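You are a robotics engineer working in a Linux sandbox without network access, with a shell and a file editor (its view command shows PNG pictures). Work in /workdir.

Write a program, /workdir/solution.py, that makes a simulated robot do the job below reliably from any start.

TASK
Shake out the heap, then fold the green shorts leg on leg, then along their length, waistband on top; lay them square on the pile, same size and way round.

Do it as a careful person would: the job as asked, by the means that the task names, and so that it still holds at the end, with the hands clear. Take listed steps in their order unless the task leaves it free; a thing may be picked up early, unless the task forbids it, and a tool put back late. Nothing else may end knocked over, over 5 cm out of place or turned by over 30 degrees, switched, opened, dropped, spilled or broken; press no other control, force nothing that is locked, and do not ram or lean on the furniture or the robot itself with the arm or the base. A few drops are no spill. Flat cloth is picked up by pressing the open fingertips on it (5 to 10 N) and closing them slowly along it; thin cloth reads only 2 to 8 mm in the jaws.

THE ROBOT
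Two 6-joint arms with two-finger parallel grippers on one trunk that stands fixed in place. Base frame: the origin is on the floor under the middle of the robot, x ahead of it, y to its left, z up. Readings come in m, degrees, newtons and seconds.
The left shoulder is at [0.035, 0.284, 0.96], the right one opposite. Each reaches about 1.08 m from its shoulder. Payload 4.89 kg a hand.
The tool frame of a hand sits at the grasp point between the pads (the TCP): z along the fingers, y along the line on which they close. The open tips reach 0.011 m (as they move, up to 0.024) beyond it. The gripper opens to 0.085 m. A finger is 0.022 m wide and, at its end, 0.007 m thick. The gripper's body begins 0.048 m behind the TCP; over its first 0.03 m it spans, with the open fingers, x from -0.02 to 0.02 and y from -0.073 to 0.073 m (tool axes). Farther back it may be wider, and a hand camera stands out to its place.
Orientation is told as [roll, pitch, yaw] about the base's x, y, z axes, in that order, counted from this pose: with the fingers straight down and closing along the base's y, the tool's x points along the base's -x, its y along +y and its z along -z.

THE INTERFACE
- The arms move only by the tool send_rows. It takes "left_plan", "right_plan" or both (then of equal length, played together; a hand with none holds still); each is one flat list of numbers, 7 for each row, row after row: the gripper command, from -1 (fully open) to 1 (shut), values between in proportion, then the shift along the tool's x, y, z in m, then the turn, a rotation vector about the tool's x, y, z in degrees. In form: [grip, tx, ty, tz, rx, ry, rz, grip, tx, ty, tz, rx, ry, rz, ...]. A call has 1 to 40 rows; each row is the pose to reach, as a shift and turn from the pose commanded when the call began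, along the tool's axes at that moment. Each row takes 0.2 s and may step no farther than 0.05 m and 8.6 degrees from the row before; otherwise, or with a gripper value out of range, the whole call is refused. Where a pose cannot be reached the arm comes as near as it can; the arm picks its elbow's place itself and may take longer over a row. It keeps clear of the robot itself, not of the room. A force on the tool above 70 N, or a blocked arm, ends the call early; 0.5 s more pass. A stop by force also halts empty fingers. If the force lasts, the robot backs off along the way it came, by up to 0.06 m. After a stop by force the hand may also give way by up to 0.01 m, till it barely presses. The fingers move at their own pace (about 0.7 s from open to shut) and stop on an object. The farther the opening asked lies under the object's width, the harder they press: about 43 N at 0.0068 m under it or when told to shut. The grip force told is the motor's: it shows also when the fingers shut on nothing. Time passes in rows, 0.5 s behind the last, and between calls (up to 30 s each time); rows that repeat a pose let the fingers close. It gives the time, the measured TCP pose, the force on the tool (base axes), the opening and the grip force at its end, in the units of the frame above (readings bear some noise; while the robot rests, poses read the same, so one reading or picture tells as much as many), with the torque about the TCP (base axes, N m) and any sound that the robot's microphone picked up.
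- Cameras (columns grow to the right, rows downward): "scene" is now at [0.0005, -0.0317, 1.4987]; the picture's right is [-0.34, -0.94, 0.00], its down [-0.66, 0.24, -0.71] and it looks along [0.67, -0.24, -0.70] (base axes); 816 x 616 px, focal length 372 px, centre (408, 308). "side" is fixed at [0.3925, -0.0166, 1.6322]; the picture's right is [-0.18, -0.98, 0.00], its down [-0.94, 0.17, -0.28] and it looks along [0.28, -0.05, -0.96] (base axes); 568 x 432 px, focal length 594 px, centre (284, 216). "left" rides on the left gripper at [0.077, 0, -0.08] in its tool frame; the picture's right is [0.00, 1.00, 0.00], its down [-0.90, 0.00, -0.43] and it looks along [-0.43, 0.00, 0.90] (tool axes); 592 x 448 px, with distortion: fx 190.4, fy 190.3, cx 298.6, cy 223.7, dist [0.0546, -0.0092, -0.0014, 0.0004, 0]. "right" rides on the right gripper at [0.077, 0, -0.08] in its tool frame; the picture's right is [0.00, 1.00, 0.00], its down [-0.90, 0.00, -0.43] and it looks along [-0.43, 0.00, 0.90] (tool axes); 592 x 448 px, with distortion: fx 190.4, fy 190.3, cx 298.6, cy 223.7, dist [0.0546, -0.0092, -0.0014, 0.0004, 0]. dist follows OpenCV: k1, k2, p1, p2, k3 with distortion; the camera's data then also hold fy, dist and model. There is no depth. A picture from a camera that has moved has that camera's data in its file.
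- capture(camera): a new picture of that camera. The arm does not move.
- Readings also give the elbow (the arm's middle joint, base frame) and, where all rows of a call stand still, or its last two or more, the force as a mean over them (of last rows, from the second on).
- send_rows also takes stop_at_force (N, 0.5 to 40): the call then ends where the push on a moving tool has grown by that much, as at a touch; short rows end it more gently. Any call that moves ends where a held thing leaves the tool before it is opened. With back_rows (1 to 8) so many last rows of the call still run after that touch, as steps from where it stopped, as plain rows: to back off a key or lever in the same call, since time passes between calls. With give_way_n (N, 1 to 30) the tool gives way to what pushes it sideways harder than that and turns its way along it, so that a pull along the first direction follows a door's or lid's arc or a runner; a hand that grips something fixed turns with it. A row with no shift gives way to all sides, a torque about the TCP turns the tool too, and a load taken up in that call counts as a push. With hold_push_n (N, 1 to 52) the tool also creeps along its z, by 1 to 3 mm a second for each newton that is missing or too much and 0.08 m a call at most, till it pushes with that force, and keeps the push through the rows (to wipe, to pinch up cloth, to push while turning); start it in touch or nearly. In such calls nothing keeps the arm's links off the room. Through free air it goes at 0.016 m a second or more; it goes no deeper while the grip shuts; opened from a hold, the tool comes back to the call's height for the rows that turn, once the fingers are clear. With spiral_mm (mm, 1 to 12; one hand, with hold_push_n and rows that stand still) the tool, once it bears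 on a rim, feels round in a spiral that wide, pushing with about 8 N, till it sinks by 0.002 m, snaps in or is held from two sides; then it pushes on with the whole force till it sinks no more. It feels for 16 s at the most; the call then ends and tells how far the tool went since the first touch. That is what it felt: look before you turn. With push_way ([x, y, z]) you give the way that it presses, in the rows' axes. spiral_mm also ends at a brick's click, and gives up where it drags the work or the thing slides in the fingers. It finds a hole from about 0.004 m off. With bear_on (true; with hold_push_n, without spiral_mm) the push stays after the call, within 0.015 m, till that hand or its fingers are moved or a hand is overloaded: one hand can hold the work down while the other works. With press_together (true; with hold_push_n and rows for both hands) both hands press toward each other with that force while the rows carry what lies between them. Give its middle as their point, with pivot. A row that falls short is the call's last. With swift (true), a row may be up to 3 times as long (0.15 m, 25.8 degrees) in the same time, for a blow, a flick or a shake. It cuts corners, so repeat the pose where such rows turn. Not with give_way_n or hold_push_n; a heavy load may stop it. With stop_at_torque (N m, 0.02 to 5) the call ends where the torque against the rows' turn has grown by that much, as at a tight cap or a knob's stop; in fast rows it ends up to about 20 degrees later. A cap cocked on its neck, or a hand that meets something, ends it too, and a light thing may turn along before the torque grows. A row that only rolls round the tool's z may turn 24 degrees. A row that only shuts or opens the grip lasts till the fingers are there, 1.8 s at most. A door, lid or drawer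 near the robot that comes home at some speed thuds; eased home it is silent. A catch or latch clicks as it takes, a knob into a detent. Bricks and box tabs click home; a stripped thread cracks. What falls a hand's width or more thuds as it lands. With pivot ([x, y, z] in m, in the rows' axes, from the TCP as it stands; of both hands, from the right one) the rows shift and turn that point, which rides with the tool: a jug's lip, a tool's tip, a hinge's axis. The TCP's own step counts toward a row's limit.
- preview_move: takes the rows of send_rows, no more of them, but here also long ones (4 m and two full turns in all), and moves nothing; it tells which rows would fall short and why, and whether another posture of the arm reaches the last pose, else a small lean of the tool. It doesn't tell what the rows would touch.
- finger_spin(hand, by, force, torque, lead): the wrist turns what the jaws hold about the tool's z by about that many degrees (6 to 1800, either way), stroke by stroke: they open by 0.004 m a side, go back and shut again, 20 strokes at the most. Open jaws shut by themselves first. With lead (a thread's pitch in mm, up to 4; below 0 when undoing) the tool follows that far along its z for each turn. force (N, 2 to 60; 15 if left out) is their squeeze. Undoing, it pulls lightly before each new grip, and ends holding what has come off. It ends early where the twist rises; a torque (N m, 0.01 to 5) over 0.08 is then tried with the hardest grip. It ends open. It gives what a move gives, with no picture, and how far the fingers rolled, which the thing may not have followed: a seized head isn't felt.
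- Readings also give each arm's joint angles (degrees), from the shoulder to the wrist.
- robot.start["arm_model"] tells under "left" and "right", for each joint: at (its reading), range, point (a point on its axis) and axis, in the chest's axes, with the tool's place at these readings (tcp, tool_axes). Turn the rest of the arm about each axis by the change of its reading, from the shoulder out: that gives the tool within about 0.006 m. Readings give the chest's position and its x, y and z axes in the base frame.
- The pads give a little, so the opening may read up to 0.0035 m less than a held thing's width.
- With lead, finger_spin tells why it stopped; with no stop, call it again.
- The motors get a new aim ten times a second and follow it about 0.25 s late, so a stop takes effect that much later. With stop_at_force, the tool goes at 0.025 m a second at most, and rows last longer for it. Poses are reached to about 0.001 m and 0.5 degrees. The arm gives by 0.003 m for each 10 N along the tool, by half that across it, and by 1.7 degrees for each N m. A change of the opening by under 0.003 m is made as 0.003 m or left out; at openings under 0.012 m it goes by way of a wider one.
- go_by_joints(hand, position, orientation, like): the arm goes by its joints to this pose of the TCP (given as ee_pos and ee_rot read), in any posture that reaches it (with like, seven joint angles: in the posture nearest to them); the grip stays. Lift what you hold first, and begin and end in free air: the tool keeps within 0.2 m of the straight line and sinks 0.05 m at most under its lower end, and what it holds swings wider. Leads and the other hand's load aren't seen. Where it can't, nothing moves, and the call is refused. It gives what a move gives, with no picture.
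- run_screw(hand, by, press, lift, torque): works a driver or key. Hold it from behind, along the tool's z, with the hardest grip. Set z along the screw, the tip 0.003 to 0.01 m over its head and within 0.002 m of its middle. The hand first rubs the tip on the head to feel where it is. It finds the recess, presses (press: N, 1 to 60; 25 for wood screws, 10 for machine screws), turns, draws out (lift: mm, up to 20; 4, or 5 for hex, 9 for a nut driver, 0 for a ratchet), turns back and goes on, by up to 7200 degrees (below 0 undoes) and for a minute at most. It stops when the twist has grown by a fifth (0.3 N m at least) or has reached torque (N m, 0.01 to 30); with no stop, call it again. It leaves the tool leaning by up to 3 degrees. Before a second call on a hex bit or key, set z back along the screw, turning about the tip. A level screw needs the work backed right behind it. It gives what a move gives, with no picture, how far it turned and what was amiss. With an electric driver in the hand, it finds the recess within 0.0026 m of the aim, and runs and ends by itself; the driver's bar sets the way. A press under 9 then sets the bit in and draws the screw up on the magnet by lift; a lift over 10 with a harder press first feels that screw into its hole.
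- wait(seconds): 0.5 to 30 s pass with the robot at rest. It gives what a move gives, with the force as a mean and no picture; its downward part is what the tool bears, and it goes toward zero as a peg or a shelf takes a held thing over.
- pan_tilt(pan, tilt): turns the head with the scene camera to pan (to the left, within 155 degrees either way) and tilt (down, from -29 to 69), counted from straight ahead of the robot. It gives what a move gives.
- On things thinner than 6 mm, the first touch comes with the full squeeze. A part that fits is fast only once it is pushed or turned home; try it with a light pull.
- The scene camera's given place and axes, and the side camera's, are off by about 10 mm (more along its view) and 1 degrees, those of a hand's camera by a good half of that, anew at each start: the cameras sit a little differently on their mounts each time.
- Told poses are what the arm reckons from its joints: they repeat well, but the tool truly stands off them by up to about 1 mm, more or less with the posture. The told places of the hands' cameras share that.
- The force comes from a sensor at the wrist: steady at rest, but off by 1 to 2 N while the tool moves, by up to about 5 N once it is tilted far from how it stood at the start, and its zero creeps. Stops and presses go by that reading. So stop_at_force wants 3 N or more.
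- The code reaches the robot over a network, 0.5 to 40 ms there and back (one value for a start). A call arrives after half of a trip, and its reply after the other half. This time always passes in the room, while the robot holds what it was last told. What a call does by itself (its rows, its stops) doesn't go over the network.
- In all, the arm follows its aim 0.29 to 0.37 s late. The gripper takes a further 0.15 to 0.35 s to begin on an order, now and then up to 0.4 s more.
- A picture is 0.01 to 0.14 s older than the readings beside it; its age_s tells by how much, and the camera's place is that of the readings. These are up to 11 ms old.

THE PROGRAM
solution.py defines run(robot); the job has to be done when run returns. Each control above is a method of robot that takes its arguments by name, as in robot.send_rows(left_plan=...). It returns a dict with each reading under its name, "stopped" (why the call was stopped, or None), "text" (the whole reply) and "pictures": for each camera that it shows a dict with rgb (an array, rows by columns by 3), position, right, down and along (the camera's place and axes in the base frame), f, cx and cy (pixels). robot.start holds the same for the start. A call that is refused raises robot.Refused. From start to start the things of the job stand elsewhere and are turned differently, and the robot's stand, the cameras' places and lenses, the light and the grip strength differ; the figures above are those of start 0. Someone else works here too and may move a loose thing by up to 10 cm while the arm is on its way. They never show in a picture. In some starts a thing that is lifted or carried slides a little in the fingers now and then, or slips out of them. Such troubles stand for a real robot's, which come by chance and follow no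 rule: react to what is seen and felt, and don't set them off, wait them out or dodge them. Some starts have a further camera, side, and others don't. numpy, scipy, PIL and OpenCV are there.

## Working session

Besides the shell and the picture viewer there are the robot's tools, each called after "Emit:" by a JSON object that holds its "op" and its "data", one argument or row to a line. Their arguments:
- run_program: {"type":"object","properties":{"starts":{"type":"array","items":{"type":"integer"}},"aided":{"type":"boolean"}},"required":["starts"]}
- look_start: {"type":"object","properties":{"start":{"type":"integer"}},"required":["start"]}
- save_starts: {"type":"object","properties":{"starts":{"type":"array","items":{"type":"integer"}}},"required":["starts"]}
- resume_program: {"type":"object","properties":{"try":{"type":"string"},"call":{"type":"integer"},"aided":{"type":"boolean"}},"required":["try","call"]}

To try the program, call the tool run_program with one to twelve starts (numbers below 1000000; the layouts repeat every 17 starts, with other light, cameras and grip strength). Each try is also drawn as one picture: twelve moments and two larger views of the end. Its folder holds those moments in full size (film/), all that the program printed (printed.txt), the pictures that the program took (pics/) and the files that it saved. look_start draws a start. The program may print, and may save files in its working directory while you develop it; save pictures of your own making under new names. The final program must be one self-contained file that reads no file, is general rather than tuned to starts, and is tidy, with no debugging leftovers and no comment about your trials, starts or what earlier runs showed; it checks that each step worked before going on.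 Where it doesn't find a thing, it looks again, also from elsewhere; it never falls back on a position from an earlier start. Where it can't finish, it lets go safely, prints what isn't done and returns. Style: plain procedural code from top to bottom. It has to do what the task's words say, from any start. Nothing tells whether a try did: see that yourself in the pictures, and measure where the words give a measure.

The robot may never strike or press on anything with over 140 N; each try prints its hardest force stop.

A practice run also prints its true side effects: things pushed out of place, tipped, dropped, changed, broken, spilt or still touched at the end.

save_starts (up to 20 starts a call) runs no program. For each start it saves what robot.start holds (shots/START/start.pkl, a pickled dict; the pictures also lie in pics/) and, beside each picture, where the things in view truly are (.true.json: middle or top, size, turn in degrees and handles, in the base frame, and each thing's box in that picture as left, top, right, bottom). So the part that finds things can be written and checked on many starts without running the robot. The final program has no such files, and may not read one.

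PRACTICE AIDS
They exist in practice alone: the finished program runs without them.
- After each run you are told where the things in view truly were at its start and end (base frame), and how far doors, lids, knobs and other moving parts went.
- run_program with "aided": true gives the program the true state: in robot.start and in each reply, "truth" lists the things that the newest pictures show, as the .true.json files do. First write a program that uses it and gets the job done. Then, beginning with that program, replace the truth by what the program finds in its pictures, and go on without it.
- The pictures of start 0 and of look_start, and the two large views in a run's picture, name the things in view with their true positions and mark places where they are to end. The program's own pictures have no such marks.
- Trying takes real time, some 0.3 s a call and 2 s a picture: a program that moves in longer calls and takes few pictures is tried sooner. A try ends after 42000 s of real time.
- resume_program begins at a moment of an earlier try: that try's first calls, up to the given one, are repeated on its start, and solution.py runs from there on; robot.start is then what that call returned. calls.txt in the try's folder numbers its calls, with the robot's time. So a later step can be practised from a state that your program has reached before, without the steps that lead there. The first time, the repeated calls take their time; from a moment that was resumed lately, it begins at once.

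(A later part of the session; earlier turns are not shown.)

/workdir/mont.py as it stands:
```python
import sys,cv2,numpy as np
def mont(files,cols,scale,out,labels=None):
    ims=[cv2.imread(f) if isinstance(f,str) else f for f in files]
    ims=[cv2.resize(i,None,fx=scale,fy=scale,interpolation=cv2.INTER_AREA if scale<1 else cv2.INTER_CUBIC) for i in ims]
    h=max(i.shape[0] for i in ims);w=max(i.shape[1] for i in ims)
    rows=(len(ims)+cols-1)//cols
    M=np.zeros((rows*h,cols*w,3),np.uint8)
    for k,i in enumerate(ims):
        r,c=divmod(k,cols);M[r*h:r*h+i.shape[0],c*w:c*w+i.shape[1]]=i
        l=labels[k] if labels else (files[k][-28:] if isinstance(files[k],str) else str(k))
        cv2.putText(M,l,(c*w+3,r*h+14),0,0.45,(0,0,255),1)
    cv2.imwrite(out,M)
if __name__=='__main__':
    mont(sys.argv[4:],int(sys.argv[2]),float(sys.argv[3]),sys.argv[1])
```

```bash
cd /workdir; head -c 29000 src/c_fold.py
```

```text
# ---------------------------------------------------------------- handling cloth

def pinch_pose(h, xy, closing, yaw_near, opening, lean=(0, 0), height=0.002):
    """Both open fingertips on the cloth at xy, to close along the given angle."""
    wanted = wrap(closing - 90, yaw_near, 180)
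    for yaw in np.linspace(wanted, wrap(bearing(h, xy), wanted, 180), 5):
        pose = on_tips(h, xy, height, yaw, opening, lean, way(yaw), 42)
        if np.linalg.norm(tips(pose, opening)[:2] - xy) < 0.012:
            return pose
    raise Trouble("the cloth is out of the %s hand's reach" % h)


def pinch(poses, opening, force=7, hover=0.1):
    """Presses the open fingertips on the cloth and closes them slowly; wider again where they catch nothing."""
    go(with_other({h: moved(h, pose, [0, 0, hover]) for h, pose in poses.items()}), opening={h: opening for h in poses})
    empty = list(poses)
    for gap in (opening, opening + 0.012, min(opening + 0.024, OPEN)):
        go({h: poses[h] + [0, 0, 0.015, 0, 0, 0] for h in empty}, {h: poses[h] for h in empty}, opening={h: gap for h in empty})
        log("at")  #dev
        play({h: [(pose_of(h), row) for row in (gap, gap, gap, gap / 2, 0)] for h in empty}, hold_push_n=force)
        log("pinched")  #dev
        empty = [h for h in poses if width(h) < 0.0008]
        if not empty:
            S["holding"] |= set(poses)
            return
        go(shifted(empty, [0, 0, 0.02]), opening={h: gap for h in empty})
    release({h: [0, 0, 0.02] for h in poses})
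    raise Trouble("the fingers catch no cloth")


def release(back, opening=0.035, apart=0.0):
    """Opens and draws the hands out of the cloth, by hand along the given shift, then upward."""
    set_jaws(list(back), opening)
    out = {h: moved(h, pose_of(h), shift) for h, shift in back.items()}
    go(out, {h: moved(h, pose, [0, apart * SIDE[h], 0.12]) for h, pose in out.items()})
    log("released")  #dev


def smooth_out(outward):
    """Undoes a pinch: the inner fingertips stay on the cloth while the outer ones stroke its corners flat."""
    paths = {}
    for h, angle in outward.items():
        now = pose_of(h)
        paths[h] = [(on_tips(h, tips(now)[:2] + gap / 2 * way(angle), 0.002, now[3], gap, now[4:]), gap)
                    for gap in (0.004, 0.014, 0.024, 0.034, 0.044)]
    S["holding"] -= set(outward)
    play(paths)
    log("smoothed")  #dev


def shake(hands, depth, times):
    low, high = shifted(hands, [0, 0, -depth]), shifted(hands, [0, 0, 0])
    play({h: [(pose[h], 0) for pose in (low, low, high, high) * times] for h in hands}, swift=True)
    log("shaken")  #dev


def between_hands():
    return tips(pose_of("left")) - tips(pose_of("right"))


def stretch(longest):
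    """Parts the hands till the cloth between them is just taut; returns that distance."""
    line = between_hands()

    def pull():
        return np.subtract(S["reading"]["right_force"], S["reading"]["left_force"]) @ unit(line) / 2

    slack, more = min(pull(), 2.0), longest - np.linalg.norm(line)
    if more > 0.004:
        go({h: moved(h, pose_of(h), SIDE[h] * more / 2 * unit(line)) for h in HANDS}, stop_at_force=3.5)
    log("stretched %.3f %.1f" % (np.linalg.norm(between_hands()), pull() - slack))  #dev
    return np.linalg.norm(between_hands()) - 0.0012 * max(pull() - slack, 0)


def pair(frame, u, span, height, yaws, lean=0):
    """Both hands side by side across a frame, as near to u as they reach; they point inward when they are close."""
    inward = np.clip((0.29 - span) / 0.007, 0, 22)
    for back in np.arange(0, 0.3, 0.02) * np.sign(to_base(frame, [u, 0])[0] - 0.6):
        spots = {h: to_base(frame, [u - back, SIDE[h] * span / 2]) for h in HANDS}
        poses = {h: on_tips(h, spots[h], height, np.clip(frame[2] + yaws[h], *bearing(h, spots[h]) + np.array([-135, 135])), 0,
                            lean * way(frame[2]) + inward * way(frame[2] - 90 * SIDE[h])) for h in HANDS}
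        if all(np.linalg.norm(tips(poses[h])[:2] - spots[h]) < 0.002 for h in HANDS):
            break
    return poses


def mirrored(yaw):
    return {h: yaw * SIDE[h] for h in HANDS}


def held_frame():
    """The frame between the two hands, with the left one on its left, and their distance."""
    line = between_hands()[:2]
    return np.r_[tips(pose_of("left"))[:2] - line / 2, wrap(heading(line) - 90)], np.linalg.norm(line)


def carry(frame, u, height, yaws):
    """The stations that take the cloth in both hands up to a place, without changing their distance."""
    start, span = held_frame()
    end = np.r_[to_base(frame, [u, 0]), frame[2]]
    low = {h: tips(pose_of(h))[2] - S["table"] for h in HANDS}
    turns = {h: pose_of(h)[3] - start[2] for h in HANDS}
    stations = []
    for share in (0.25, 0.5, 0.75, 1):
        turned = {h: turns[h] + share * (yaws[h] - turns[h]) for h in HANDS}
        poses = {h: pair(start + share * (end - start), 0, span, low[h] + share ** 0.7 * (height - low[h]), turned)[h] for h in HANDS}
        stations.append(poses)
    return stations


def let_go():
    """Clears the hands; what they still hold is laid out on the side of the work place that is far from the pile."""
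    if len(S["holding"]) == 2:
        set_jaws(["right"], 0.05)
    idle = [h for h in HANDS if h not in S["holding"]]
    set_jaws(idle, 0.05)
    go({h: reachable(h, pose_of(h)[:2] + [0, 0.05 * SIDE[h]], max(pose_of(h)[2] - S["table"], 0.2), pose_of(h)[3]) for h in idle},
       {h: parked(h) for h in idle})
    for h in list(S["holding"]):
        frame, now = S["flat"], pose_of(h)
        height = max(now[2] - S["table"], 0.5)
        go({h: reachable(h, now[:2], height, now[3])}, {h: reachable(h, to_base(frame, [-0.05, -0.1]), height, frame[2])},
           {h: reachable(h, to_base(frame, [-0.3, -0.1]), 0.08, frame[2])})
        release({h: [0, 0, 0.05]}, OPEN)
        S["shorts"] = to_base(frame, [-0.17, -0.1])


def take_off_pile():
    S["stacked"] = False
    spot = to_base(S["pile"], [0.07, -0.12])
    pinch({"left": pinch_pose("left", spot, S["pile"][2], S["pile"][2] - 90, 0.06, height=PILE_HEIGHT + 0.015)}, 0.06)
    let_go()


# ---------------------------------------------------------------- shaking out

def shorts_in(picture, xy, half=0.55, step=0.0025):
    """The outline of the shorts in a picture, or None."""
    rings = [ring for ring in outlines(without_pile(picture), xy, S["table"] + 0.006, half, step)
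             if edge_distance(ring.mean(0)) > -0.03]
    return rings[0] if rings else None


def see_shorts(distance, yaw=0.0, h=None):
    """The outline of the shorts on the table."""
    for xy in (S["shorts"], S["work"], S["work"] + [-0.15, -0.15], S["work"] + [0.1, 0.3]):
        for _ in range(2):
            ring = shorts_in(look(xy, distance, yaw, h), xy)
            if ring is None or area(ring) < 0.015:
                break
            S["shorts"] = (ring.max(0) + ring.min(0)) / 2
            if np.linalg.norm(S["shorts"] - xy) < 0.09:
                return ring
            xy = S["shorts"]
        else:
            return ring
    raise Trouble("the shorts are not seen")


def take_tip(ring, score, h=None, ahead=None, yaw=None):
    """Pinches the tip of an outline that has the best score among those that lie free and within reach."""
    reach = np.min([np.linalg.norm(ring - BASE[hand], axis=1) for hand in ([h] if h else HANDS)], 0)
    score = score - 3 * np.maximum(0.01 - free_distance(ring), 0) - 3 * np.maximum(reach - (1.0 if h else 0.9), 0)
    index = np.argmax(score - 3 * np.maximum(0.08 - wall_distance(ring), 0))
    tip = ring[index]
    inward = unit(ring[np.arange(index - 14, index + 15) % len(ring)].mean(0) - tip)
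    h = h or nearer_hand(tip)
    across = heading(inward) if ahead is None else ahead + np.clip(wrap(heading(inward) - ahead), -35, 35)
    S["tips"].append(tip)
    pinch({h: pinch_pose(h, tip + 0.028 * inward, across + 90, bearing(h, tip) if yaw is None else yaw, 0.05, height=0.003)}, 0.05)
    return h


def hanging_length(h):
    """About how far the cloth hangs down from a hand, as the head sees it."""
    picture = without_pile(take("scene"))
    hand = pose_of(h)[:3]
    ahead = unit(hand[:2] - picture["position"][:2])
    side, drop = np.meshgrid(np.arange(-0.2, 0.2, 0.005), np.arange(0, 0.8, 0.005))
    plane = np.concatenate([hand[:2] + side[..., None] * [-ahead[1], ahead[0]], hand[2] - drop[..., None]], -1)
    pixels = project(picture, plane).astype(np.float32)
    mask = (cv2.remap(picture["green"], pixels[..., 0], pixels[..., 1], cv2.INTER_LINEAR) > 0.5).astype(np.uint8)
    count, labels = cv2.connectedComponents(cv2.morphologyEx(mask, cv2.MORPH_CLOSE, np.ones((7, 3), np.uint8)))
    sizes = np.bincount(labels[drop < 0.4], minlength=count + 1)[1:]
    if sizes.max() < 60:
        raise Trouble("no cloth is seen hanging from the %s hand" % h)
    return float(np.clip(drop[labels == 1 + np.argmax(sizes)].max(), 0.3, 0.68))


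def take_lowest_point(h, twist):
    """Shakes the shorts from one hand, trails their lowest point on the table and takes it with the other."""
    other, away = OTHER[h], 90 * SIDE[h]
    frame = best_place([(-0.1, 0, 0.03), (0.03, 0.1, 0.03), (0.03, -0.1, 0.03), (0.3, 0, 0)],
                       [(other, -0.05, 0, 0.9), (h, -0.03, 0, 0.88), (h, 0.35, 0, 0.9)], away + np.arange(-30, 31, 15), away)[0]
    yaw, top = twist * SIDE[h], to_base(frame, [-0.03, 0])
    go({h: reachable(h, (pose_of(h)[:2] + top) / 2, 0.35, (pose_of(h)[3] + yaw) / 2), other: parked(other)},
       {h: reachable(h, top, 0.78, yaw)}, opening={other: OPEN})
    shake([h], 0.1, 2)
    length = hanging_length(h)
    log("hang %.3f" % length)  #dev
    yaw_other, u = (frame[2], 0.04) if twist < 0 else (frame[2] + 180 * SIDE[other], -0.1)
    go({h: reachable(h, top, length, yaw)},
       {h: reachable(h, to_base(frame, [0.34, 0]), max(length - 0.25, 0.1), yaw, -20 * way(frame[2])),
        other: reachable(other, to_base(frame, [u, 0]), 0.27, yaw_other)})
    for _ in range(3):
        ring = shorts_in(take(other), to_base(frame, [0.1, 0]), 0.35)
        height = pose_of(h)[2] - S["table"]
        if ring is not None and (height < 0.13 or to_frame(frame, ring)[:, 0].min() < to_frame(frame, pose_of(h)[:2])[0] - 0.2):
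            return take_tip(ring, -to_frame(frame, ring)[:, 0], other, frame[2], yaw_other)
        go({h: moved(h, pose_of(h), np.r_[0.07 * way(frame[2]), -min(0.12, height - 0.08)])})
    raise Trouble("the trailing end is not seen")


def spread(yaws):
    """Shakes the shorts between the hands and lays them down, their lowest part far away; returns where that lies."""
    frame = S["flat"]
    go(*carry(frame, -0.25, 0.58, yaws))
    span = stretch(0.57)
    shake(HANDS, 0.08, 1)
    take("scene")  #dev
    go(pair(frame, 0.01, span, 0.42, yaws, 20), pair(frame, -0.25, span, 0.2, yaws, 15), pair(frame, -0.35, span - 0.02, 0.11, yaws, 15))
    log("spread")  #dev
    ring = shorts_in(take("scene"), S["work"])
    if ring is None:
        return np.array([-0.1, 0])
    uv = to_frame(frame, ring)
    excess = np.clip(uv[:, 0].max() + 0.01, 0, 0.15)
    if excess > 0.02:
        go(pair(frame, -0.35, span - 0.02, 0.12 + 1.2 * excess, yaws, 15))
    return uv[uv[:, 0] > uv[:, 0].max() - 0.1].mean(0) - [excess, 0]


def find_waist(picture, ring):
    """The waistband's edge from its left corner to its right one, or None.

    It is straight, has its seam as a thin dark line beside it and the body of the shorts behind it.
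    """
    ahead, behind = np.roll(ring, -6, 0) - ring, ring - np.roll(ring, 6, 0)
    bend = wrap(heading(ahead.T) - heading(behind.T))
    inward = way(heading((ahead + behind).T) + 90).T
    depths = BAND + np.arange(-0.018, 0.0221, 0.002)
    light = sample(picture, "light", ring[:, None] + inward[:, None] * depths[:, None], S["table"] + 0.005)
    light = sum(np.roll(light, k, 0) for k in range(-2, 3)) / 5
    dip = (np.minimum(light[:, :-6], light[:, 6:]) - light[:, 3:-3]).max(1)
    seam = np.clip((dip - 0.005) / 0.012, 0, 1)
    corners = np.nonzero((bend > 35) & (bend >= np.max([np.roll(bend, k) for k in range(-5, 6)], 0)))[0]
    best, waist = 0.75, None
    for first in corners:
        for last in corners:
            index = np.arange(first, last + 1 + len(ring) * (last < first))[::-1] % len(ring)
            edge = ring[index]
            chord, frame = np.linalg.norm(edge[0] - edge[-1]), waist_frame(edge)
            if not 0.31 < chord < 0.42 or len(index) > chord / 0.004 * 1.2 or abs(wrap(frame[2] - S["flat"][2])) > 60:
                continue
            crook = np.abs(to_frame(frame, edge)[:, 0]).max()
            body = to_base(frame, np.stack(np.meshgrid(-np.arange(0.03, 0.12, 0.01), np.linspace(-0.45, 0.45, 20) * chord), -1))
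            filled = sample(picture, "green", body, S["table"] + 0.005).mean()
            score = seam[index[6:-6]].mean() - 2 * abs(chord - 0.375) - 25 * max(crook - 0.042, 0) - 3 * (1 - filled)
            log("edge %.2f seam %.2f chord %.3f crook %.3f filled %.2f" % (score, seam[index[6:-6]].mean(), chord, crook, filled))  #dev
            if score > best:
                best, waist = score, edge
    dev_waist(waist, best)  #dev
    return waist


def waist_frame(edge):
    """The frame between the corners of the waistband; u runs away from the legs."""
    return np.r_[(edge[0] + edge[-1]) / 2, heading(edge[0] - edge[-1]) - 90]


def corner(ring, angle):
    """The index of the point of an outline that lies farthest along an angle."""
    return np.argmax(ring @ way(angle))


def open_up():
    """Shakes out the heap and changes the hold from corner to corner until the waistband lies open; returns its frame.

    Held by both hems, the shorts lay their waistband down. Held otherwise, they lay down a hem, which is taken next.
    """
    ring = see_shorts(0.6)
    log("see heap")  #dev
    tried = sum(np.linalg.norm(ring - tip, axis=1) < 0.04 for tip in S["tips"])
    h = take_tip(ring, np.linalg.norm(ring - ring.mean(0), axis=1) - 0.2 * tried)
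    h = take_lowest_point(h, -50)
    set_jaws([OTHER[h]], OPEN)
    take_lowest_point(h, 70)
    frame, yaws, h = S["flat"], mirrored(70), None
    for _ in range(4):
        low = spread(yaws)
        h = OTHER[h] if h else "left" if low[1] > 0 else "right"
        release({h: np.r_[0.03 * way(frame[2] + 90 * SIDE[h]), 0.04]}, OPEN)
        xy = to_base(frame, [low[0] - 0.03, low[1] / 2])
        picture = look(xy, 0.36, frame[2], h)
        ring = shorts_in(picture, xy, 0.4, 0.002)
        log("see spread")  #dev
        if ring is None:
            raise Trouble("the spread shorts are not seen")
        edge = find_waist(picture, ring)
        if edge is not None:
            release({OTHER[h]: [0, 0, 0.04]}, OPEN)
            return waist_frame(edge)
        take_tip(ring, to_frame(frame, ring)[:, 0], h, frame[2] + 180, frame[2])
        yaws = {h: 0, OTHER[h]: np.clip(yaws[OTHER[h]] - 180 * SIDE[OTHER[h]], -135, 135)}
    raise Trouble("the waistband does not show")


def waist_corners(ring, angle):
    return {h: ring[corner(ring, angle + 45 * SIDE[h])] for h in HANDS}


def lay_flat(corners):
    """Takes the waistband by both corners, shakes the shorts and lays them out, the legs toward the robot."""
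    frame, yaws = S["flat"], mirrored(-45)
    angle = heading(corners["left"] - corners["right"]) - 90
    inward = {h: angle - 130 * SIDE[h] for h in HANDS}
    pinch({h: pinch_pose(h, corners[h] + 0.03 * way(inward[h]), inward[h], angle + yaws[h], 0.044) for h in HANDS}, 0.044)
    yaws = mirrored(-40)
    go(*carry(frame, -0.4, 0.6, yaws))
    span = stretch(2 * WAIST - 0.018)
    shake(HANDS, 0.12, 2)
    take("scene")  #dev
    go(*[pair(frame, u, span, height, yaws, lean) for u, height, lean in
         ((-0.52, 0.46, 0), (-0.26, 0.23, -10), (-0.07, 0.06, -10), (-0.025, 0.02, 0), (-0.025, 0.004, 0))])
    if "u" in S["variant"]:  #dev
        smooth_out({h: frame[2] + 50 * SIDE[h] for h in HANDS})
    release({h: [0, 0, 0.03] for h in HANDS}, 0.055 if "u" not in S["variant"] else 0.044)


def crossings(points, axis, value):
    """Where an outline crosses the line on which one coordinate has this value: the other one, sorted."""
    side = points[:, axis] > value
    found = np.sort(points[side != np.roll(side, 1), 1 - axis])
    if not len(found):
        raise Trouble("the shorts do not lie as expected")
    return found


def shake_out():
    """Leaves the shorts spread flat, and returns their outline."""
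    frame = open_up()
    xy = to_base(frame, [-0.05, 0])
    ring = shorts_in(look(xy, 0.42, frame[2], "left"), xy, 0.4, 0.002)
    if ring is None:
        raise Trouble("the waistband is not seen")
    for least in (0.208, 0.2, 0.19):
        corners = waist_corners(ring, frame[2])
        dev_corners(corners)  #dev
        if not 0.29 < np.linalg.norm(corners["left"] - corners["right"]) < 0.43:
            break
        lay_flat(corners)
        frame = S["flat"]
        S["shorts"] = to_base(frame, [-LENGTH / 2, 0])
        ring = see_shorts(0.56, frame[2], "left")
        log("see flat %.3f" % area(ring))  #dev
        if area(ring) > least:
            return ring
    raise Trouble("the shorts do not lie flat")


# ---------------------------------------------------------------- folding

def turning_over(poses, ends, yaws, leans):
    """The stations of an arc from the pinching poses to the given places, turns and leans."""
    stations = []
    for share, rise in ((0.1, 0.25), (0.3, 0.65), (0.5, 0.85), (0.7, 0.65), (0.9, 0.25), (1, 0.08), (1, 0)):
        station = {}
        for h, pose in poses.items():
            line = ends[h] - tips(pose)[:2]
            station[h] = on_tips(h, ends[h] - (1 - share) * line, 0.01 + rise * np.linalg.norm(line) / 2, pose[3] + share * (yaws[h] - pose[3]),
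                                 0.026 * share, pose[4:] + share ** 2 * (leans[h] - pose[4:]), most=50)
        stations.append(station)
    return stations


def fold_leg_on_leg(ring):
    """Turns the left half over onto the right one, by its corners at the waistband and at the hem.

    The pinched edge arrives doubled back; the opened fingers stroke it outward.
    """
    angle, opening = S["flat"][2], 0.042
    if "s" in S["variant"]: opening = 0.035  #dev
    waist = waist_corners(ring, angle)
    dev_corners(waist)  #dev
    hem = corner(ring, angle + 135)
    while edge_distance(ring[hem]) < 0.005 and np.linalg.norm(ring[hem] - waist["left"]) > 0.36:
        hem -= 1
    length = np.linalg.norm(ring[hem] - waist["left"])
    other_hem = waist["right"] + length * unit(ring[corner(ring, angle - 135)] - waist["right"])
    starts = {"left": to_base(np.r_[waist["left"], angle], [-0.018, -0.022]), "right": to_base(np.r_[ring[hem], angle], [0.03, -0.016])}
    ends = {"left": to_base(np.r_[waist["right"], angle], [-0.026, 0.048]), "right": to_base(np.r_[other_hem, angle], [0.03, 0.05])}
    yaws = {"left": angle - 40, "right": angle + 90}
    end_yaws = {"left": angle + 40, "right": angle + 90}
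    out = {"left": way(angle - 50), "right": way(angle - 90)}
    end_leans = {h: (-30 if "r" in S["variant"] else 15) * out[h] for h in HANDS}  #dev
    plans = []
    for leans in ((10, 15), (20, 20), (20, 30), (25, 37)):
        poses = {h: pinch_pose(h, starts[h], yaws[h] - 90, yaws[h], opening, lean * way(yaws[h])) for h, lean in zip(HANDS, leans)}
        stations = turning_over(poses, ends, end_yaws, end_leans)
        plans.append((min(0.035, *map(arm_gap, [poses] + stations)), poses, stations))
    _, poses, stations = max(plans, key=lambda plan: plan[0])
    log("fold plan %s" % [round(float(plan[0]), 3) for plan in plans])  #dev
    pinch(poses, opening, hover=0.05)
    go(*stations, step=0.04)
    take("scene"), log("folded")  #dev
    release({h: np.r_[0.06 * out[h], 0] for h in HANDS}, 0.026)


def see_half():
    """The frame of the once folded shorts, at the waistband's end of their fold, and their outline in it."""
    frame = S["flat"]
    S["shorts"] = to_base(frame, [-LENGTH / 2, -0.13])
    ring = see_shorts(0.53, frame[2], "left")
    take("scene")  #dev
    uv = to_frame(frame, ring)
    top = uv[:, 0].max()
    far, near = (crossings(uv, 0, top - u)[-1] for u in (0.07, 0.25))
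    frame = np.r_[to_base(frame, [top - 0.07, far]), frame[2] + heading([0.18, far - near])]
    uv = to_frame(frame, ring)
    frame[:2] = to_base(frame, [np.mean([crossings(uv, 1, v)[-1] for v in (-0.04, -0.09, -0.14)]), 0])
    uv = to_frame(frame, ring)
    widths = np.array([np.ptp(crossings(uv, 0, u)) for u in (-0.04, -RISE, -0.38)])
    log("see half %s %s %s %.3f" % (widths.round(3), uv.min(0).round(3), uv.max(0).round(3), area(ring)))  #dev
    if np.abs(widths - [WAIST, HIP, HIP + 0.015]).max() > 0.06:
        raise Trouble("the legs do not lie on each other")
    return frame, uv


def fold_onto_pile(frame, uv, flat):
    """Lifts the shorts across their crotch, so that waist and legs hang together, and lays them on the pile.

    The right hand keeps inside the outline that the shorts had when flat, so that it takes the lower half too.
    """
    edge, fold = crossings(uv, 0, 0.02 - RISE)[[0, -1]]
    lower_edge = crossings(to_frame(frame, flat), 0, 0.02 - RISE)[0]
    sides = np.array([np.clip(lower_edge + 0.018, edge + 0.025, edge + 0.05), fold - 0.03])
    log("sides %s edge %.3f lower %.3f" % (sides.round(3), edge, lower_edge))  #dev
    span, yaws = np.ptp(sides), mirrored(-90)
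    line = np.r_[to_base(frame, [-RISE, sides.mean()]), frame[2]]
    poses = pair(line, 0, span, 0.02, yaws)
    pinch({h: pinch_pose(h, tips(poses[h])[:2], line[2], poses[h][3], 0.072, poses[h][4:], 0.004) for h in HANDS}, 0.072, 10)
    go(pair(line, 0, span, 0.34, yaws), step=0.035)
    span = stretch(span + 0.012)
    take("scene"), log("pack up")  #dev
    stations = laying(S["pile"], span)
    go(stations[0], step=0.035)
    S["stacked"] = True
    go(*stations[1:], step=0.03)
    take("scene"), log("on pile")  #dev
    release({h: np.r_[-0.04 * way(S["pile"][2]), 0.025] for h in HANDS}, 0.045, 0.1)


def check_stack():
    """Sees that the shorts do not stick out over the pile."""
    middle = to_base(S["pile"], MIDDLE)
    rings = outlines(look(middle, 0.45, S["pile"][2], "left"), middle, S["table"] + PILE_HEIGHT + 0.005)
    if not rings:
        raise Trouble("the pile is not seen")
    uv = to_frame(S["pile"], min(rings, key=lambda ring: np.linalg.norm(ring.mean(0) - middle)))
    take("scene"), log("see stacked %s %s" % (uv.min(0).round(3), uv.max(0).round(3)))  #dev
    demand((np.abs(uv - MIDDLE) - SIZE / 2).max() < 0.022, "the shorts stick out over the pile")


# ---------------------------------------------------------------- the job

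def fold_and_stack():
    slide_pile(S["aside"], 0.03)
    flat = shake_out()
    fold_leg_on_leg(flat)
    bring_pile_near(to_base(*see_half()))
    fold_onto_pile(*see_half(), flat)
    check_stack()


def keep_trying():
    """Does the job; after a step that did not work, it starts over from the heap."""
    for attempt in range(10):
        try:
            if attempt:
                let_go()
            if S["stacked"]:
                take_off_pile()
            fold_and_stack()
            return
        except Trouble as trouble:
            log("trouble %s" % trouble)  #dev
            if S["reading"]["time"] > S["abort"]: raise  #dev
            if S["reading"]["time"] > PATIENCE:
                raise
    raise Trouble("too many attempts failed")


def tidy_up():
    """Leaves the hands empty and the pile in its own place."""
    if S["holding"] or min(pose_of(h)[2] for h in HANDS) < S["table"] + 0.15:
        let_go()
    if S["offset"].any():
        slide_pile(np.zeros(2), 0.025)
    log("end offset %s" % S["offset"].round(3))  #dev


def run(robot):
    S.update({"robot": robot, "reading": robot.start, "holding": set(), "wood": {}, "tips": [], "table": 0.0, "stacked": False,
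              "opening": {h: OPEN for h in HANDS}, "camera shift": np.zeros(2), "offset": np.zeros(2)})
    dev_begin()  #dev
    try:
        survey()
        make_room()
        keep_trying()
    except Trouble as trouble:
        print("Not done:", trouble)
    except Cap: return print("cap")  #dev
    try:
        tidy_up()
    except Trouble as trouble:
        set_jaws(HANDS, OPEN)
        print("Not tidied up:", trouble)
```

```bash
cd /workdir; tail -c +29001 src/c_fold.py; cat src/z_dev.py; cat build.sh ed.py
```

```text
#dev-begin
LAYOUTS = [(0.713, -0.07), (0.767, 0.003), (0.792, -0.047), (0.692, -0.054), (0.499, -0.086), (0.671, -0.013), (0.702, 0.03), (0.694, 0.039), (0.709, -0.038), (0.68, -0.016), (0.449, -0.303), (0.51, -0.073), (0.569, -0.062), (0.573, 0.204), (0.802, 0.126), (0.523, 0.044), (0.781, 0.09)]
VARIANTS = {2: "ur", 14: "u", 16: "urs", 12: "us", 13: "r", 5: "ur", 6: "u", 8: "urs", 9: "s", 11: "r", 15: "u", 3: ""}


class Cap(Exception): pass


def truth(name="hiking"):
    for t in S["reading"].get("truth") or []:
        if name in t["name"]:
            S["truth", name] = t
            break
    return S.get(("truth", name))


def dev_begin():
    S["t0"], S["n"], S["log"], S["variant"] = time.time(), 0, open("log.txt", "w"), "ur"
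    S["abort"], S["cap"] = 130, 215
    if truth():
        k = int(np.argmin(np.linalg.norm(np.array(LAYOUTS) - truth()["centre"][:2], axis=1)))
        S["variant"] = VARIANTS.get(k, "ur")
        log("layout %d variant %s" % (k, S["variant"]))


def log(tag):
    r = S["reading"]
    S["tag"] = re.sub(r"\W+", "", tag.split()[0])
    print("[%s] real %.0f t %.1f" % (tag, time.time() - S["t0"], r["time"]), *["| %s %s f %s w %.4f" % (h[0], pose_of(h).round(3).tolist(), r[h + "_force"], width(h)) for h in HANDS], file=S["log"], flush=True)
    if r["time"] > S.get("cap", 275) and tag.startswith(("spread", "shaken")): raise Cap()
    t = truth()
    if t:
        print("    H", t["own_corners"][:2], "W", t["own_corners"][2:], "neck", t["neck"], "open", t["lies_open"], "top", t["top_z"], "corners", t["corners"], file=S["log"], flush=True)


def keep(picture, camera):
    S["n"] += 1
    with open("snap_%02d_%s_%s.pkl" % (S["n"], camera, S.get("tag")), "wb") as f:
        pickle.dump({**picture, "truth": truth(), "S": {k: S.get(k) for k in ("table", "pile", "edges", "wood", "flat", "shorts", "work", "offset", "camera shift")}, "reading": {k: v for k, v in S["reading"].items() if k not in ("pictures", "truth")}}, f)
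    print("    snap", S["n"], camera, file=S["log"], flush=True)


def dev_waist(edge, best):
    t = truth()
    if edge is None:
        log("no waist")
    elif t:
        W = np.array(t["own_corners"])[2:, :2]
        log("waist %.2f error %s" % (best, np.linalg.norm(edge[[0, -1], None] - W, axis=2).min(1).round(3)))


def dev_corners(corners):
    t = truth()
    if t:
        W = np.array(t["own_corners"])[2:, :2]
        log("corners %s" % [(c - W[np.argmin(np.linalg.norm(W - c, axis=1))]).round(3).tolist() for c in corners.values()])
#dev-end
cat src/a_core.py src/b_survey.py src/c_fold.py src/z_dev.py > solution.py
A,B,C,Z='src/a_core.py','src/b_survey.py','src/c_fold.py','src/z_dev.py'
def sub(path, old, new, count=1):
    s=open(path).read()
    assert s.count(old)>=1,(path,old)
    open(path,'w').write(s.replace(old,new,count))
def cut(path, a, b, new):
    s=open(path).read();i=s.index(a);k=s.index(b,i) if b else len(s)
    open(path,'w').write(s[:i]+new+s[k:])
```

```bash
cd /workdir; cat pl.py tv.py crop.py sp.py | head -150; ls runs | tail -20; python pl.py 017 36,39,49,47 2>&1 | cut -c1-1800
```

```text
import sys,re
# pl.py run starts : one line of events per start
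for s in sys.argv[2].split(','):
    out=[];L=open(f'runs/{sys.argv[1]}_start{s}/log.txt').read().split('\n')
    for i,l in enumerate(L):
        m=re.match(r'\[(.*)\] real (\d+) t ([\d.]+).*?w ([\d.-]+).*w ([\d.-]+)',l)
        if m:
            t=m[1];o=re.search(r'open ([\d.]+)',L[i+1])
            if t in('at','shaken','released') or t.startswith(('survey','touched','edge','gaps','stop stopped in row','pile ','camera','places','fold plan','stacking')):continue
            if t=='pinched': t='P(%.0f,%.0f)'%(float(m[4])*1e3,float(m[5])*1e3)
            if t.startswith('close'): t=t[:10]
            if t.startswith('see'): t='\n   %s t%.0f #%s %s'%(t,float(m[3]),n,o[1] if o else '')
            out.append(t.replace('the tool','').replace('  ',' ')[:70]);real=m[2]
        elif l.startswith('    snap'): n=l.split()[1]
    print('==',s,'real',real,'; '.join(out))
import sys,glob,pickle,cv2,numpy as np
sys.path.insert(0,'/workdir')
import solution as so
from mont import mont
# tv.py cols px run start:n,n : rectified top views (pile frame for stacked, else flat frame)
cols,size,run=int(sys.argv[1]),int(sys.argv[2]),sys.argv[3]
ims=[];lab=[]
for a in sys.argv[4:]:
    s,ns=a.split(':')
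    for n in ns.split(','):
        pile=n.endswith('p');n=n.rstrip('p')
        f=glob.glob(f'runs/{run}_start{s}/snap_{int(n):02d}_*.pkl')[0]
        p=pickle.load(open(f,'rb'));S=p['S'];so.S.update(S);p=so.analyse(p,f.split('_')[3])
        if pile: fr=S['pile'];c=so.MIDDLE;half=.25;z=S['table']+.05
        else: fr=S['flat'];c=np.array([-.22,0]);half=.36;z=S['table']+.006
        m=np.linspace(half,-half,size)
        xy=so.to_base(fr,np.stack(np.meshgrid(m,m,indexing='ij'),-1)+c)
        im=so.sample(p,'rgb',xy,z)[...,::-1].astype(np.float32)
        g=np.median(im[so.sample(p,'green',xy,z)>.5]) if (so.sample(p,'green',xy,z)>.5).any() else 100
        im=np.clip(im*120/g,0,255).astype(np.uint8).copy()
        px=lambda uv:((half-(np.array(uv)-c))/(2*half)*(size-1))[...,::-1].round().astype(np.int32)
        if pile: cv2.polylines(im,[px(so.PACK)],True,(0,0,255),1)
        t=p.get('truth')
        if t:
            for k,q in enumerate(t['own_corners']+[t['neck']]): cv2.circle(im,tuple(px(so.to_frame(fr,q[:2])).tolist()),3,[(255,0,0),(255,0,0),(0,255,255),(0,255,255),(255,0,255)][k],-1)
        ims.append(im);lab.append(s+' '+f.split('snap_')[1][:-4])
mont(ims,cols,1,'tmp/a.png',lab)
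import sys,glob,pickle,cv2,numpy as np
sys.path.insert(0,'/workdir')
import solution as so
from mont import mont
# crop.py cols px half run start:n,n : scene pictures cropped round the cloth, hand pictures whole
cols,size,half,run=int(sys.argv[1]),int(sys.argv[2]),int(sys.argv[3]),sys.argv[4]
ims=[];lab=[]
for a in sys.argv[5:]:
    s,ns=a.split(':')
    for n in ns.split(','):
        f=glob.glob(f'runs/{run}_start{s}/snap_{int(n):02d}_*.pkl')[0]
        p=pickle.load(open(f,'rb'));im=p['rgb'][...,::-1]
        if 'scene' in f:
            r=p['reading'];c=p['truth']['centre'] if p.get('truth') else (np.array(r['left_ee_pos'])+r['right_ee_pos'])/2
            c=so.project(p,np.array(c[:3]));h=half
        else: c=np.array([296,224]);h=224
        im=cv2.resize(cv2.getRectSubPix(np.ascontiguousarray(im),(2*h,2*h),(float(c[0]),float(c[1]))),(size,size),interpolation=cv2.INTER_CUBIC)
        ims.append(im);lab.append(s+' '+f.split('snap_')[1][:-4])
mont(ims,cols,1,'tmp/a.png',lab)
import sys,re,glob,pickle,numpy as np
sys.path.insert(0,'/workdir')
import solution as so
# sp.py run starts : which corners are held, hanging depth, where the corners end
run=sys.argv[1]
for s in sys.argv[2].split(','):
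    for f in sorted(glob.glob(f'runs/{run}_start{s}/snap_*_scene_spread.pkl')):
        n=int(f.split('snap_')[1][:2]);a=pickle.load(open(glob.glob(f'runs/{run}_start{s}/snap_{n-1:02d}_*')[0],'rb'));b=pickle.load(open(f,'rb'))
        c=np.array(a['truth']['own_corners']);r=a['reading'];held=''
        for h in so.HANDS:
            d=np.linalg.norm(c-r[h+'_ee_pos'],axis=1);held+='%s%02d '%('HHWW'[d.argmin()],d.min()*100)
        e=np.array(b['truth']['own_corners']);fr=b['S']['flat']
        print(s,n,held,'depth',(r['left_ee_pos'][2]-.024-c[:,2]).round(2),'u',so.to_frame(fr,e[:,:2])[:,0].round(2),'neck %.2f'%so.to_frame(fr,b['truth']['neck'][:2])[0],'W %.2f'%np.linalg.norm(e[2]-e[3]))
016_start13
016_start14
016_start16
016_start2
016_start3
016_start4
016_start5
016_start7
017_start36
017_start37
017_start39
017_start40
017_start42
017_start43
017_start45
017_start46
017_start47
017_start48
017_start49
017_start50
== 36 real 5428 layout 2 variant ur; pushed [0.027 0.198]; 
  see heap t49 #8 0.19; P(8,85); hang 0.665; P(4,7); hang 0.565; P(6,5); stretched 0.454 1.8; spread; 
  see spread t124 #15 0.5; no waist; P(4,5); stretched 0.568 1.7; spread; 
  see spread t155 #18 0.55; waist 0.98 error [0.011 0.007]; corners [[-0.003, 0.008], [0.001, 0.0]]; P(6,5); stretched 0.311 0.8; smoothed; 
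  see flat 0.193 t197 #21 0.82; corners [[-0.005, 0.001], [-0.007, 0.002]]; P(8,7); stretched 0.297 1.4
== 39 real 5181 layout 5 variant ur; pushed [-0.002 0.1 ]; 
  see heap t48 #8 0.19; P(8,85); hang 0.585; P(6,4); hang 0.595; P(4,4); stretched 0.561 2.6; spread; 
  see spread t126 #15 0.56; waist 0.80 error [0.009 0.004]; corners [[0.008, 0.004], [-0.001, 0.006]]; P(4,5); stretched 0.317 2.1; smoothed; 
  see flat 0.200 t169 #18 0.85; corners [[0.005, -0.012], [-0.001, 0.015]]; P(4,4); stretched 0.283 1.4; smoothed; 
  see flat 0.195 t203 #20 0.83; corners [[0.011, -0.001], [0.008, 0.014]]; P(4,4); stretched 0.281 1.5
== 49 real 5063 layout 15 variant u; pushed [-0.062 0.137]; 
  see heap t47 #8 0.19; P(10,85); hang 0.570; P(6,3); hang 0.650; P(5,3); stretched 0.569 2.1; spread; 
  see spread t113 #15 0.62; waist 1.00 error [0.012 0.002]; corners [[-0.004, 0.011], [-0.002, -0.0]]; P(7,4); stretched 0.325 1.2; smoothed; 
  see flat 0.217 t156 #18 0.9; corners [[0.004, 0.009], [-0.001, 0.013]]; P(6,4); folded; 
  see half [0.194 0.27 0.288] [-0.472 -0.324] [0.008 0.002] 0.118 t18; pushed [ 0.069 -0.298]; 
  see half [0.193 0.27 0.289] [-0.473 -0.322] [0.005 0.002] 0.118 t20; sides [-0.228 -0.031] edge -0.268 lower -0.246; P(8,11); stretched 0.197 -0.7; pack up; on pile; 
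  see stacked [-0.005 -0.321] [ 0.286 -0.004] t237 #29 0.31; pushed [-0.006 0.161]; end offset [-0.005 -0.007]
== 47 real 7067 layout 13 variant r; 
  see heap t37 #7 0.19; P(6,85); hang 0.645; P(4,7); hang 0.675; trouble the trailing end is not seen; 
  see heap t104 #15 0.28; P(7,85); hang 0.575; P(6,7); hang 0.680; P(5,3); stretched 0.570 2.1; spread; 
  see spread t175 #22 0.65; waist 0.98 error [0.007 0.006]; corners [[-0.002, 0.004], [0.004, -0.004]]; P(6,4); stretched 0.326 2.1; 
  see flat 0.228 t218 #25 0.92; corners [[0.014, -0.011], [0.014, -0.009]]; P(5,7); folded; 
  see half [0.174 0.247 0.257] [-0.486 -0.304] [0.008 0.003] 0.110 t2; pushed [ 0.074 -0.275]; pushed [ 0.079 -0.01 ]; 
  see half [0.175 0.248 0.257] [-0.486 -0.304] [0.007 0.002] 0.110 t2; sides [-0.222 -0.031] edge -0.247 lower -0.248; P(8,11); stretched 0.199 2.3; pack up; on pile; 
  see stacked [-0.006 -0.307] [ 0.286 -0.005] t312 #37 0.28; pushed [-0.093 0.28 ]; pushed [-0.057 0.004]; end offset [-0.009 0.001]
```

```bash
cd /workdir; python tv.py 4 420 017 36:20,21 39:17,18,20 49:17,18 47:25 37:21,23 42:18 ; ls runs/017_start36 runs/017_start37 runs/017_start42 | grep snap | tr '\n' ' '
```

```text
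snap_01_left_layout.pkl snap_02_right_layout.pkl snap_03_scene_layout.pkl snap_04_left_touched.pkl snap_05_left_pile.pkl snap_06_left_places.pkl snap_07_left_pushed.pkl snap_08_right_pile.pkl snap_09_scene_shaken.pkl snap_10_right_hang.pkl snap_11_scene_shaken.pkl snap_12_left_hang.pkl snap_13_scene_shaken.pkl snap_14_scene_spread.pkl snap_15_left_released.pkl snap_16_scene_shaken.pkl snap_17_scene_spread.pkl snap_18_right_released.pkl snap_19_left_released.pkl snap_20_scene_shaken.pkl snap_21_left_released.pkl snap_01_left_layout.pkl snap_02_right_layout.pkl snap_03_scene_layout.pkl snap_04_left_touched.pkl snap_05_left_pile.pkl snap_06_left_places.pkl snap_07_left_pushed.pkl snap_08_right_pile.pkl snap_09_scene_shaken.pkl snap_10_right_hang.pkl snap_11_scene_shaken.pkl snap_12_left_hang.pkl snap_13_scene_shaken.pkl snap_14_scene_spread.pkl snap_15_left_released.pkl snap_16_left_released.pkl snap_17_scene_shaken.pkl snap_18_left_released.pkl snap_19_scene_shaken.pkl snap_20_left_released.pkl snap_21_scene_shaken.pkl snap_22_left_released.pkl snap_23_scene_pinched.pkl snap_24_left_released.pkl snap_25_scene_released.pkl snap_26_left_see.pkl snap_27_left_pushed.pkl snap_28_left_stacking.pkl snap_29_scene_stacking.pkl snap_30_scene_stretched.pkl snap_31_scene_pack.pkl snap_32_left_released.pkl snap_33_scene_released.pkl snap_34_left_see.pkl snap_35_left_pushed.pkl snap_01_left_layout.pkl snap_02_right_layout.pkl snap_03_scene_layout.pkl snap_04_left_touched.pkl snap_05_left_pile.pkl snap_06_left_places.pkl snap_07_right_pile.pkl snap_08_scene_shaken.pkl snap_09_right_hang.pkl snap_10_scene_shaken.pkl snap_11_left_hang.pkl snap_12_scene_shaken.pkl snap_13_scene_spread.pkl snap_14_left_released.pkl snap_15_left_released.pkl snap_16_scene_shaken.pkl snap_17_left_released.pkl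 snap_18_scene_pinched.pkl snap_19_left_released.pkl snap_20_scene_released.pkl snap_21_left_see.pkl snap_22_left_pushed.pkl snap_23_left_stacking.pkl snap_24_scene_stacking.pkl snap_25_scene_stretched.pkl snap_26_scene_pack.pkl snap_27_left_released.pkl snap_28_scene_released.pkl snap_29_left_see.pkl snap_30_left_pushed.pkl 
```

```bash
cd /workdir; python tv.py 4 420 017 36:19,21 39:16,18,20 49:16,18 47:25 37:18,20,22 42:17
```

```text
(no output)
```

View /workdir/tmp/a.png

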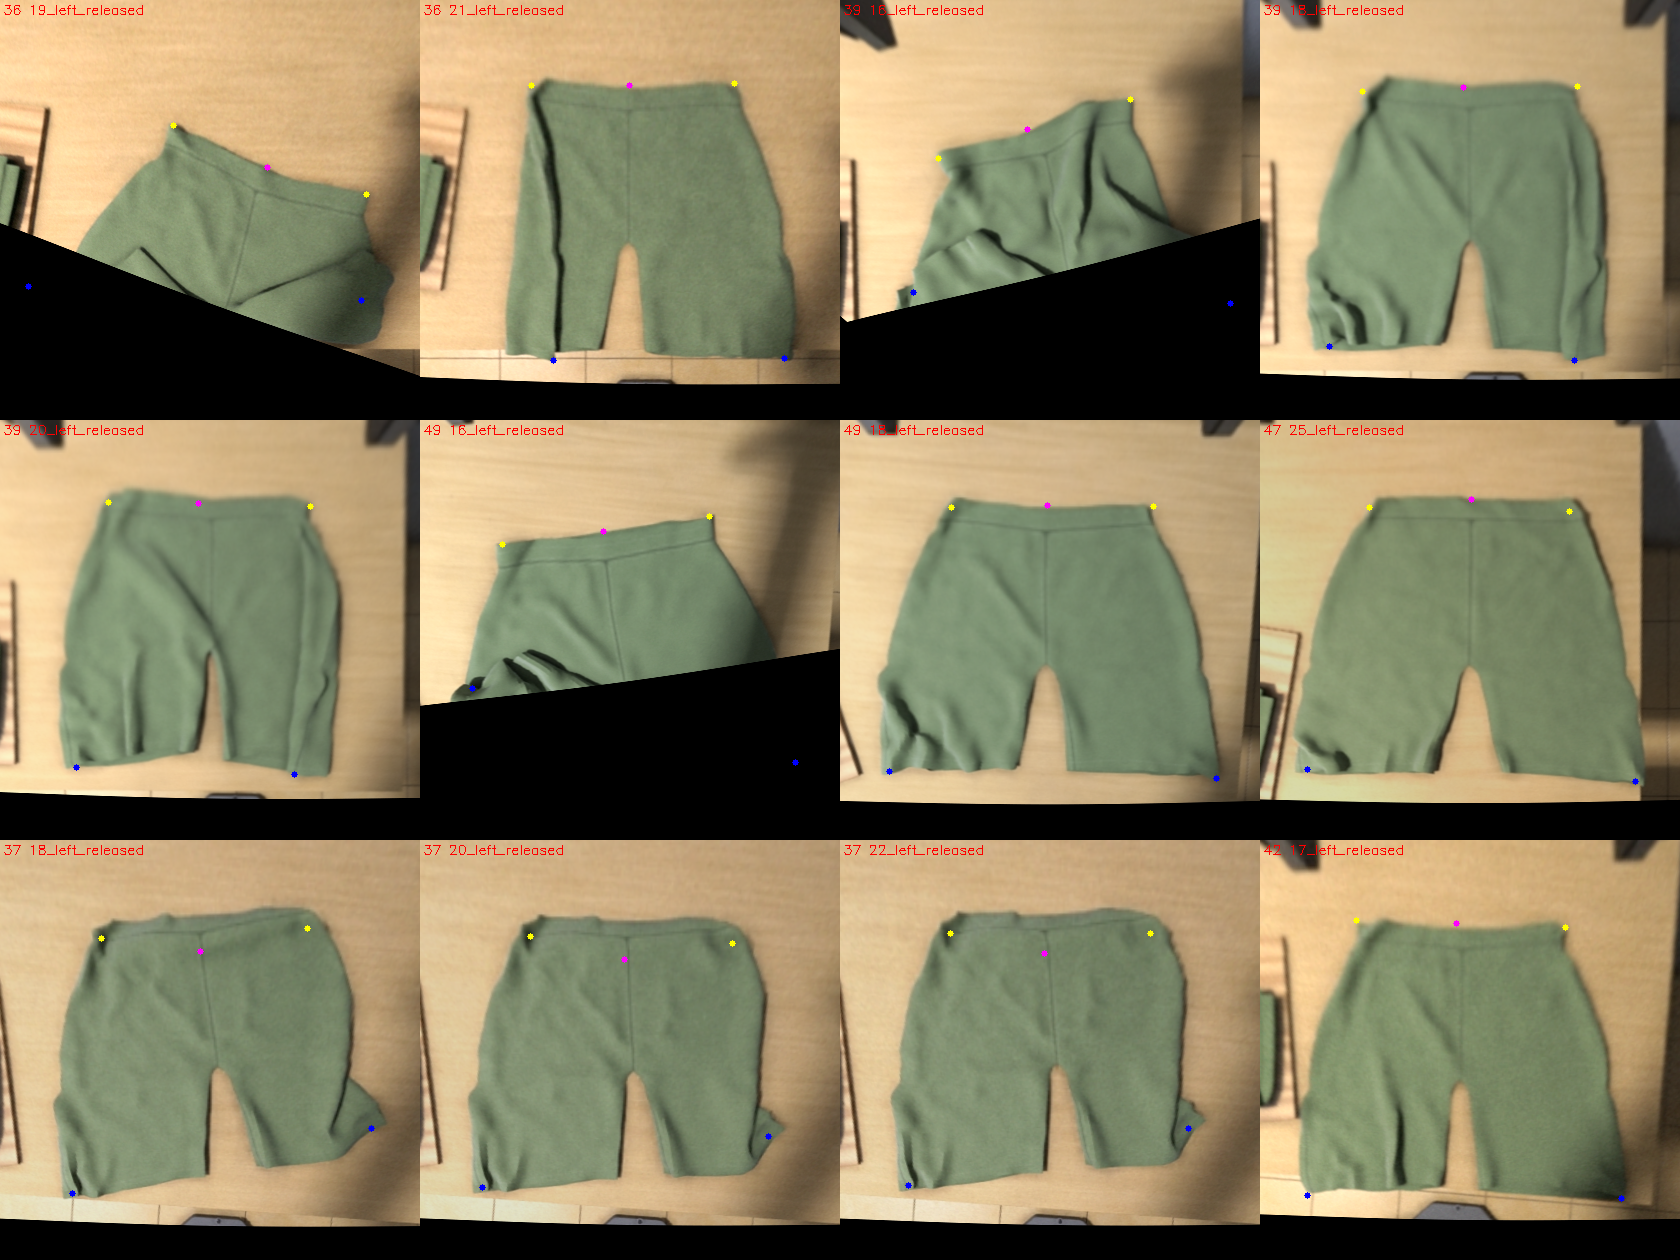

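```bash
cd /workdir; python crop.py 3 520 190 017 36:20 39:17,19 49:17 47:24 42:16; grep -A1 -E "^\[(stretched|shaken)" runs/017_start36/log.txt | tail -12 | cut -c1-420
```

```text
    H [[0.732, 0.358, 1.336], [0.698, -0.18, 1.263]] W [[0.715, -0.189, 1.043], [0.699, 0.141, 0.947]] neck [0.677, -0.009, 0.993] open 0.15 top 1.358 corners [[0.686, 0.365, 1.323], [0.657, -0.185, 1.253], [0.723, -0.229, 1.318], [0.732, 0.358, 1.336]]
[shaken] real 3669 t 142.9 | l [0.705, 0.363, 1.342, 0.083, 9.8, -0.184] f [-0.2, -2.1, -1.3] w 0.0040 | r [0.704, -0.207, 1.346, 109.879, 19.17, 5.196] f [-0.9, 2.4, -0.8] w 0.0053
    H [[0.731, 0.358, 1.337], [0.698, -0.181, 1.262]] W [[0.709, -0.191, 1.043], [0.69, 0.141, 0.946]] neck [0.684, -0.009, 0.992] open 0.13 top 1.358 corners [[0.685, 0.365, 1.323], [0.671, -0.198, 1.287], [0.723, -0.229, 1.317], [0.731, 0.358, 1.337]]
--
[stretched 0.311 0.8] real 4613 t 180.8 | l [0.561, 0.236, 1.362, -40.1, -0.089, 0.205] f [-0.2, -2.3, -2.3] w 0.0047 | r [0.563, -0.076, 1.362, 39.946, 4.271, 1.754] f [-0.8, 1.4, -0.5] w 0.0047
    H [[0.46, 0.27, 0.903], [0.561, -0.153, 0.888]] W [[0.576, -0.079, 1.332], [0.57, 0.237, 1.332]] neck [0.6, 0.078, 1.299] open 0.13 top 1.356 corners [[0.456, 0.279, 0.956], [0.542, -0.159, 1.036], [0.585, -0.15, 0.966], [0.552, 0.303, 0.914]]
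[shaken] real 4702 t 184.5 | l [0.561, 0.236, 1.362, -40.1, -0.089, 0.205] f [-0.1, -1.3, -1.9] w 0.0047 | r [0.562, -0.076, 1.362, 39.946, 4.271, 1.754] f [-0.7, 1.7, -0.4] w 0.0047
    H [[0.452, 0.265, 0.904], [0.55, -0.147, 0.886]] W [[0.575, -0.079, 1.332], [0.57, 0.236, 1.332]] neck [0.6, 0.078, 1.298] open 0.13 top 1.356 corners [[0.45, 0.274, 0.956], [0.533, -0.153, 1.035], [0.575, -0.147, 0.964], [0.544, 0.299, 0.913]]
--
[stretched 0.297 1.4] real 5428 t 216.5 | l [0.561, 0.231, 1.362, -39.899, -0.358, 0.039] f [0.0, -3.1, -2.0] w 0.0068 | r [0.56, -0.068, 1.363, 39.953, 4.219, 1.972] f [-0.3, 3.2, -0.9] w 0.0040
    H [[0.496, 0.24, 0.9], [0.497, -0.106, 0.887]] W [[0.574, -0.071, 1.33], [0.573, 0.238, 1.33]] neck [0.599, 0.085, 1.304] open 0.13 top 1.356 corners [[0.535, 0.305, 0.954], [0.475, -0.106, 1.044], [0.559, -0.106, 0.907], [0.559, 0.3, 0.916]]
[shaken] real 5541 t 219.4 | l [0.561, 0.231, 1.362, -39.9, -0.294, 0.116] f [-0.1, -4.0, -2.5] w 0.0068 | r [0.56, -0.067, 1.363, 39.953, 4.219, 1.972] f [-0.9, 3.9, -0.5] w 0.0040
```

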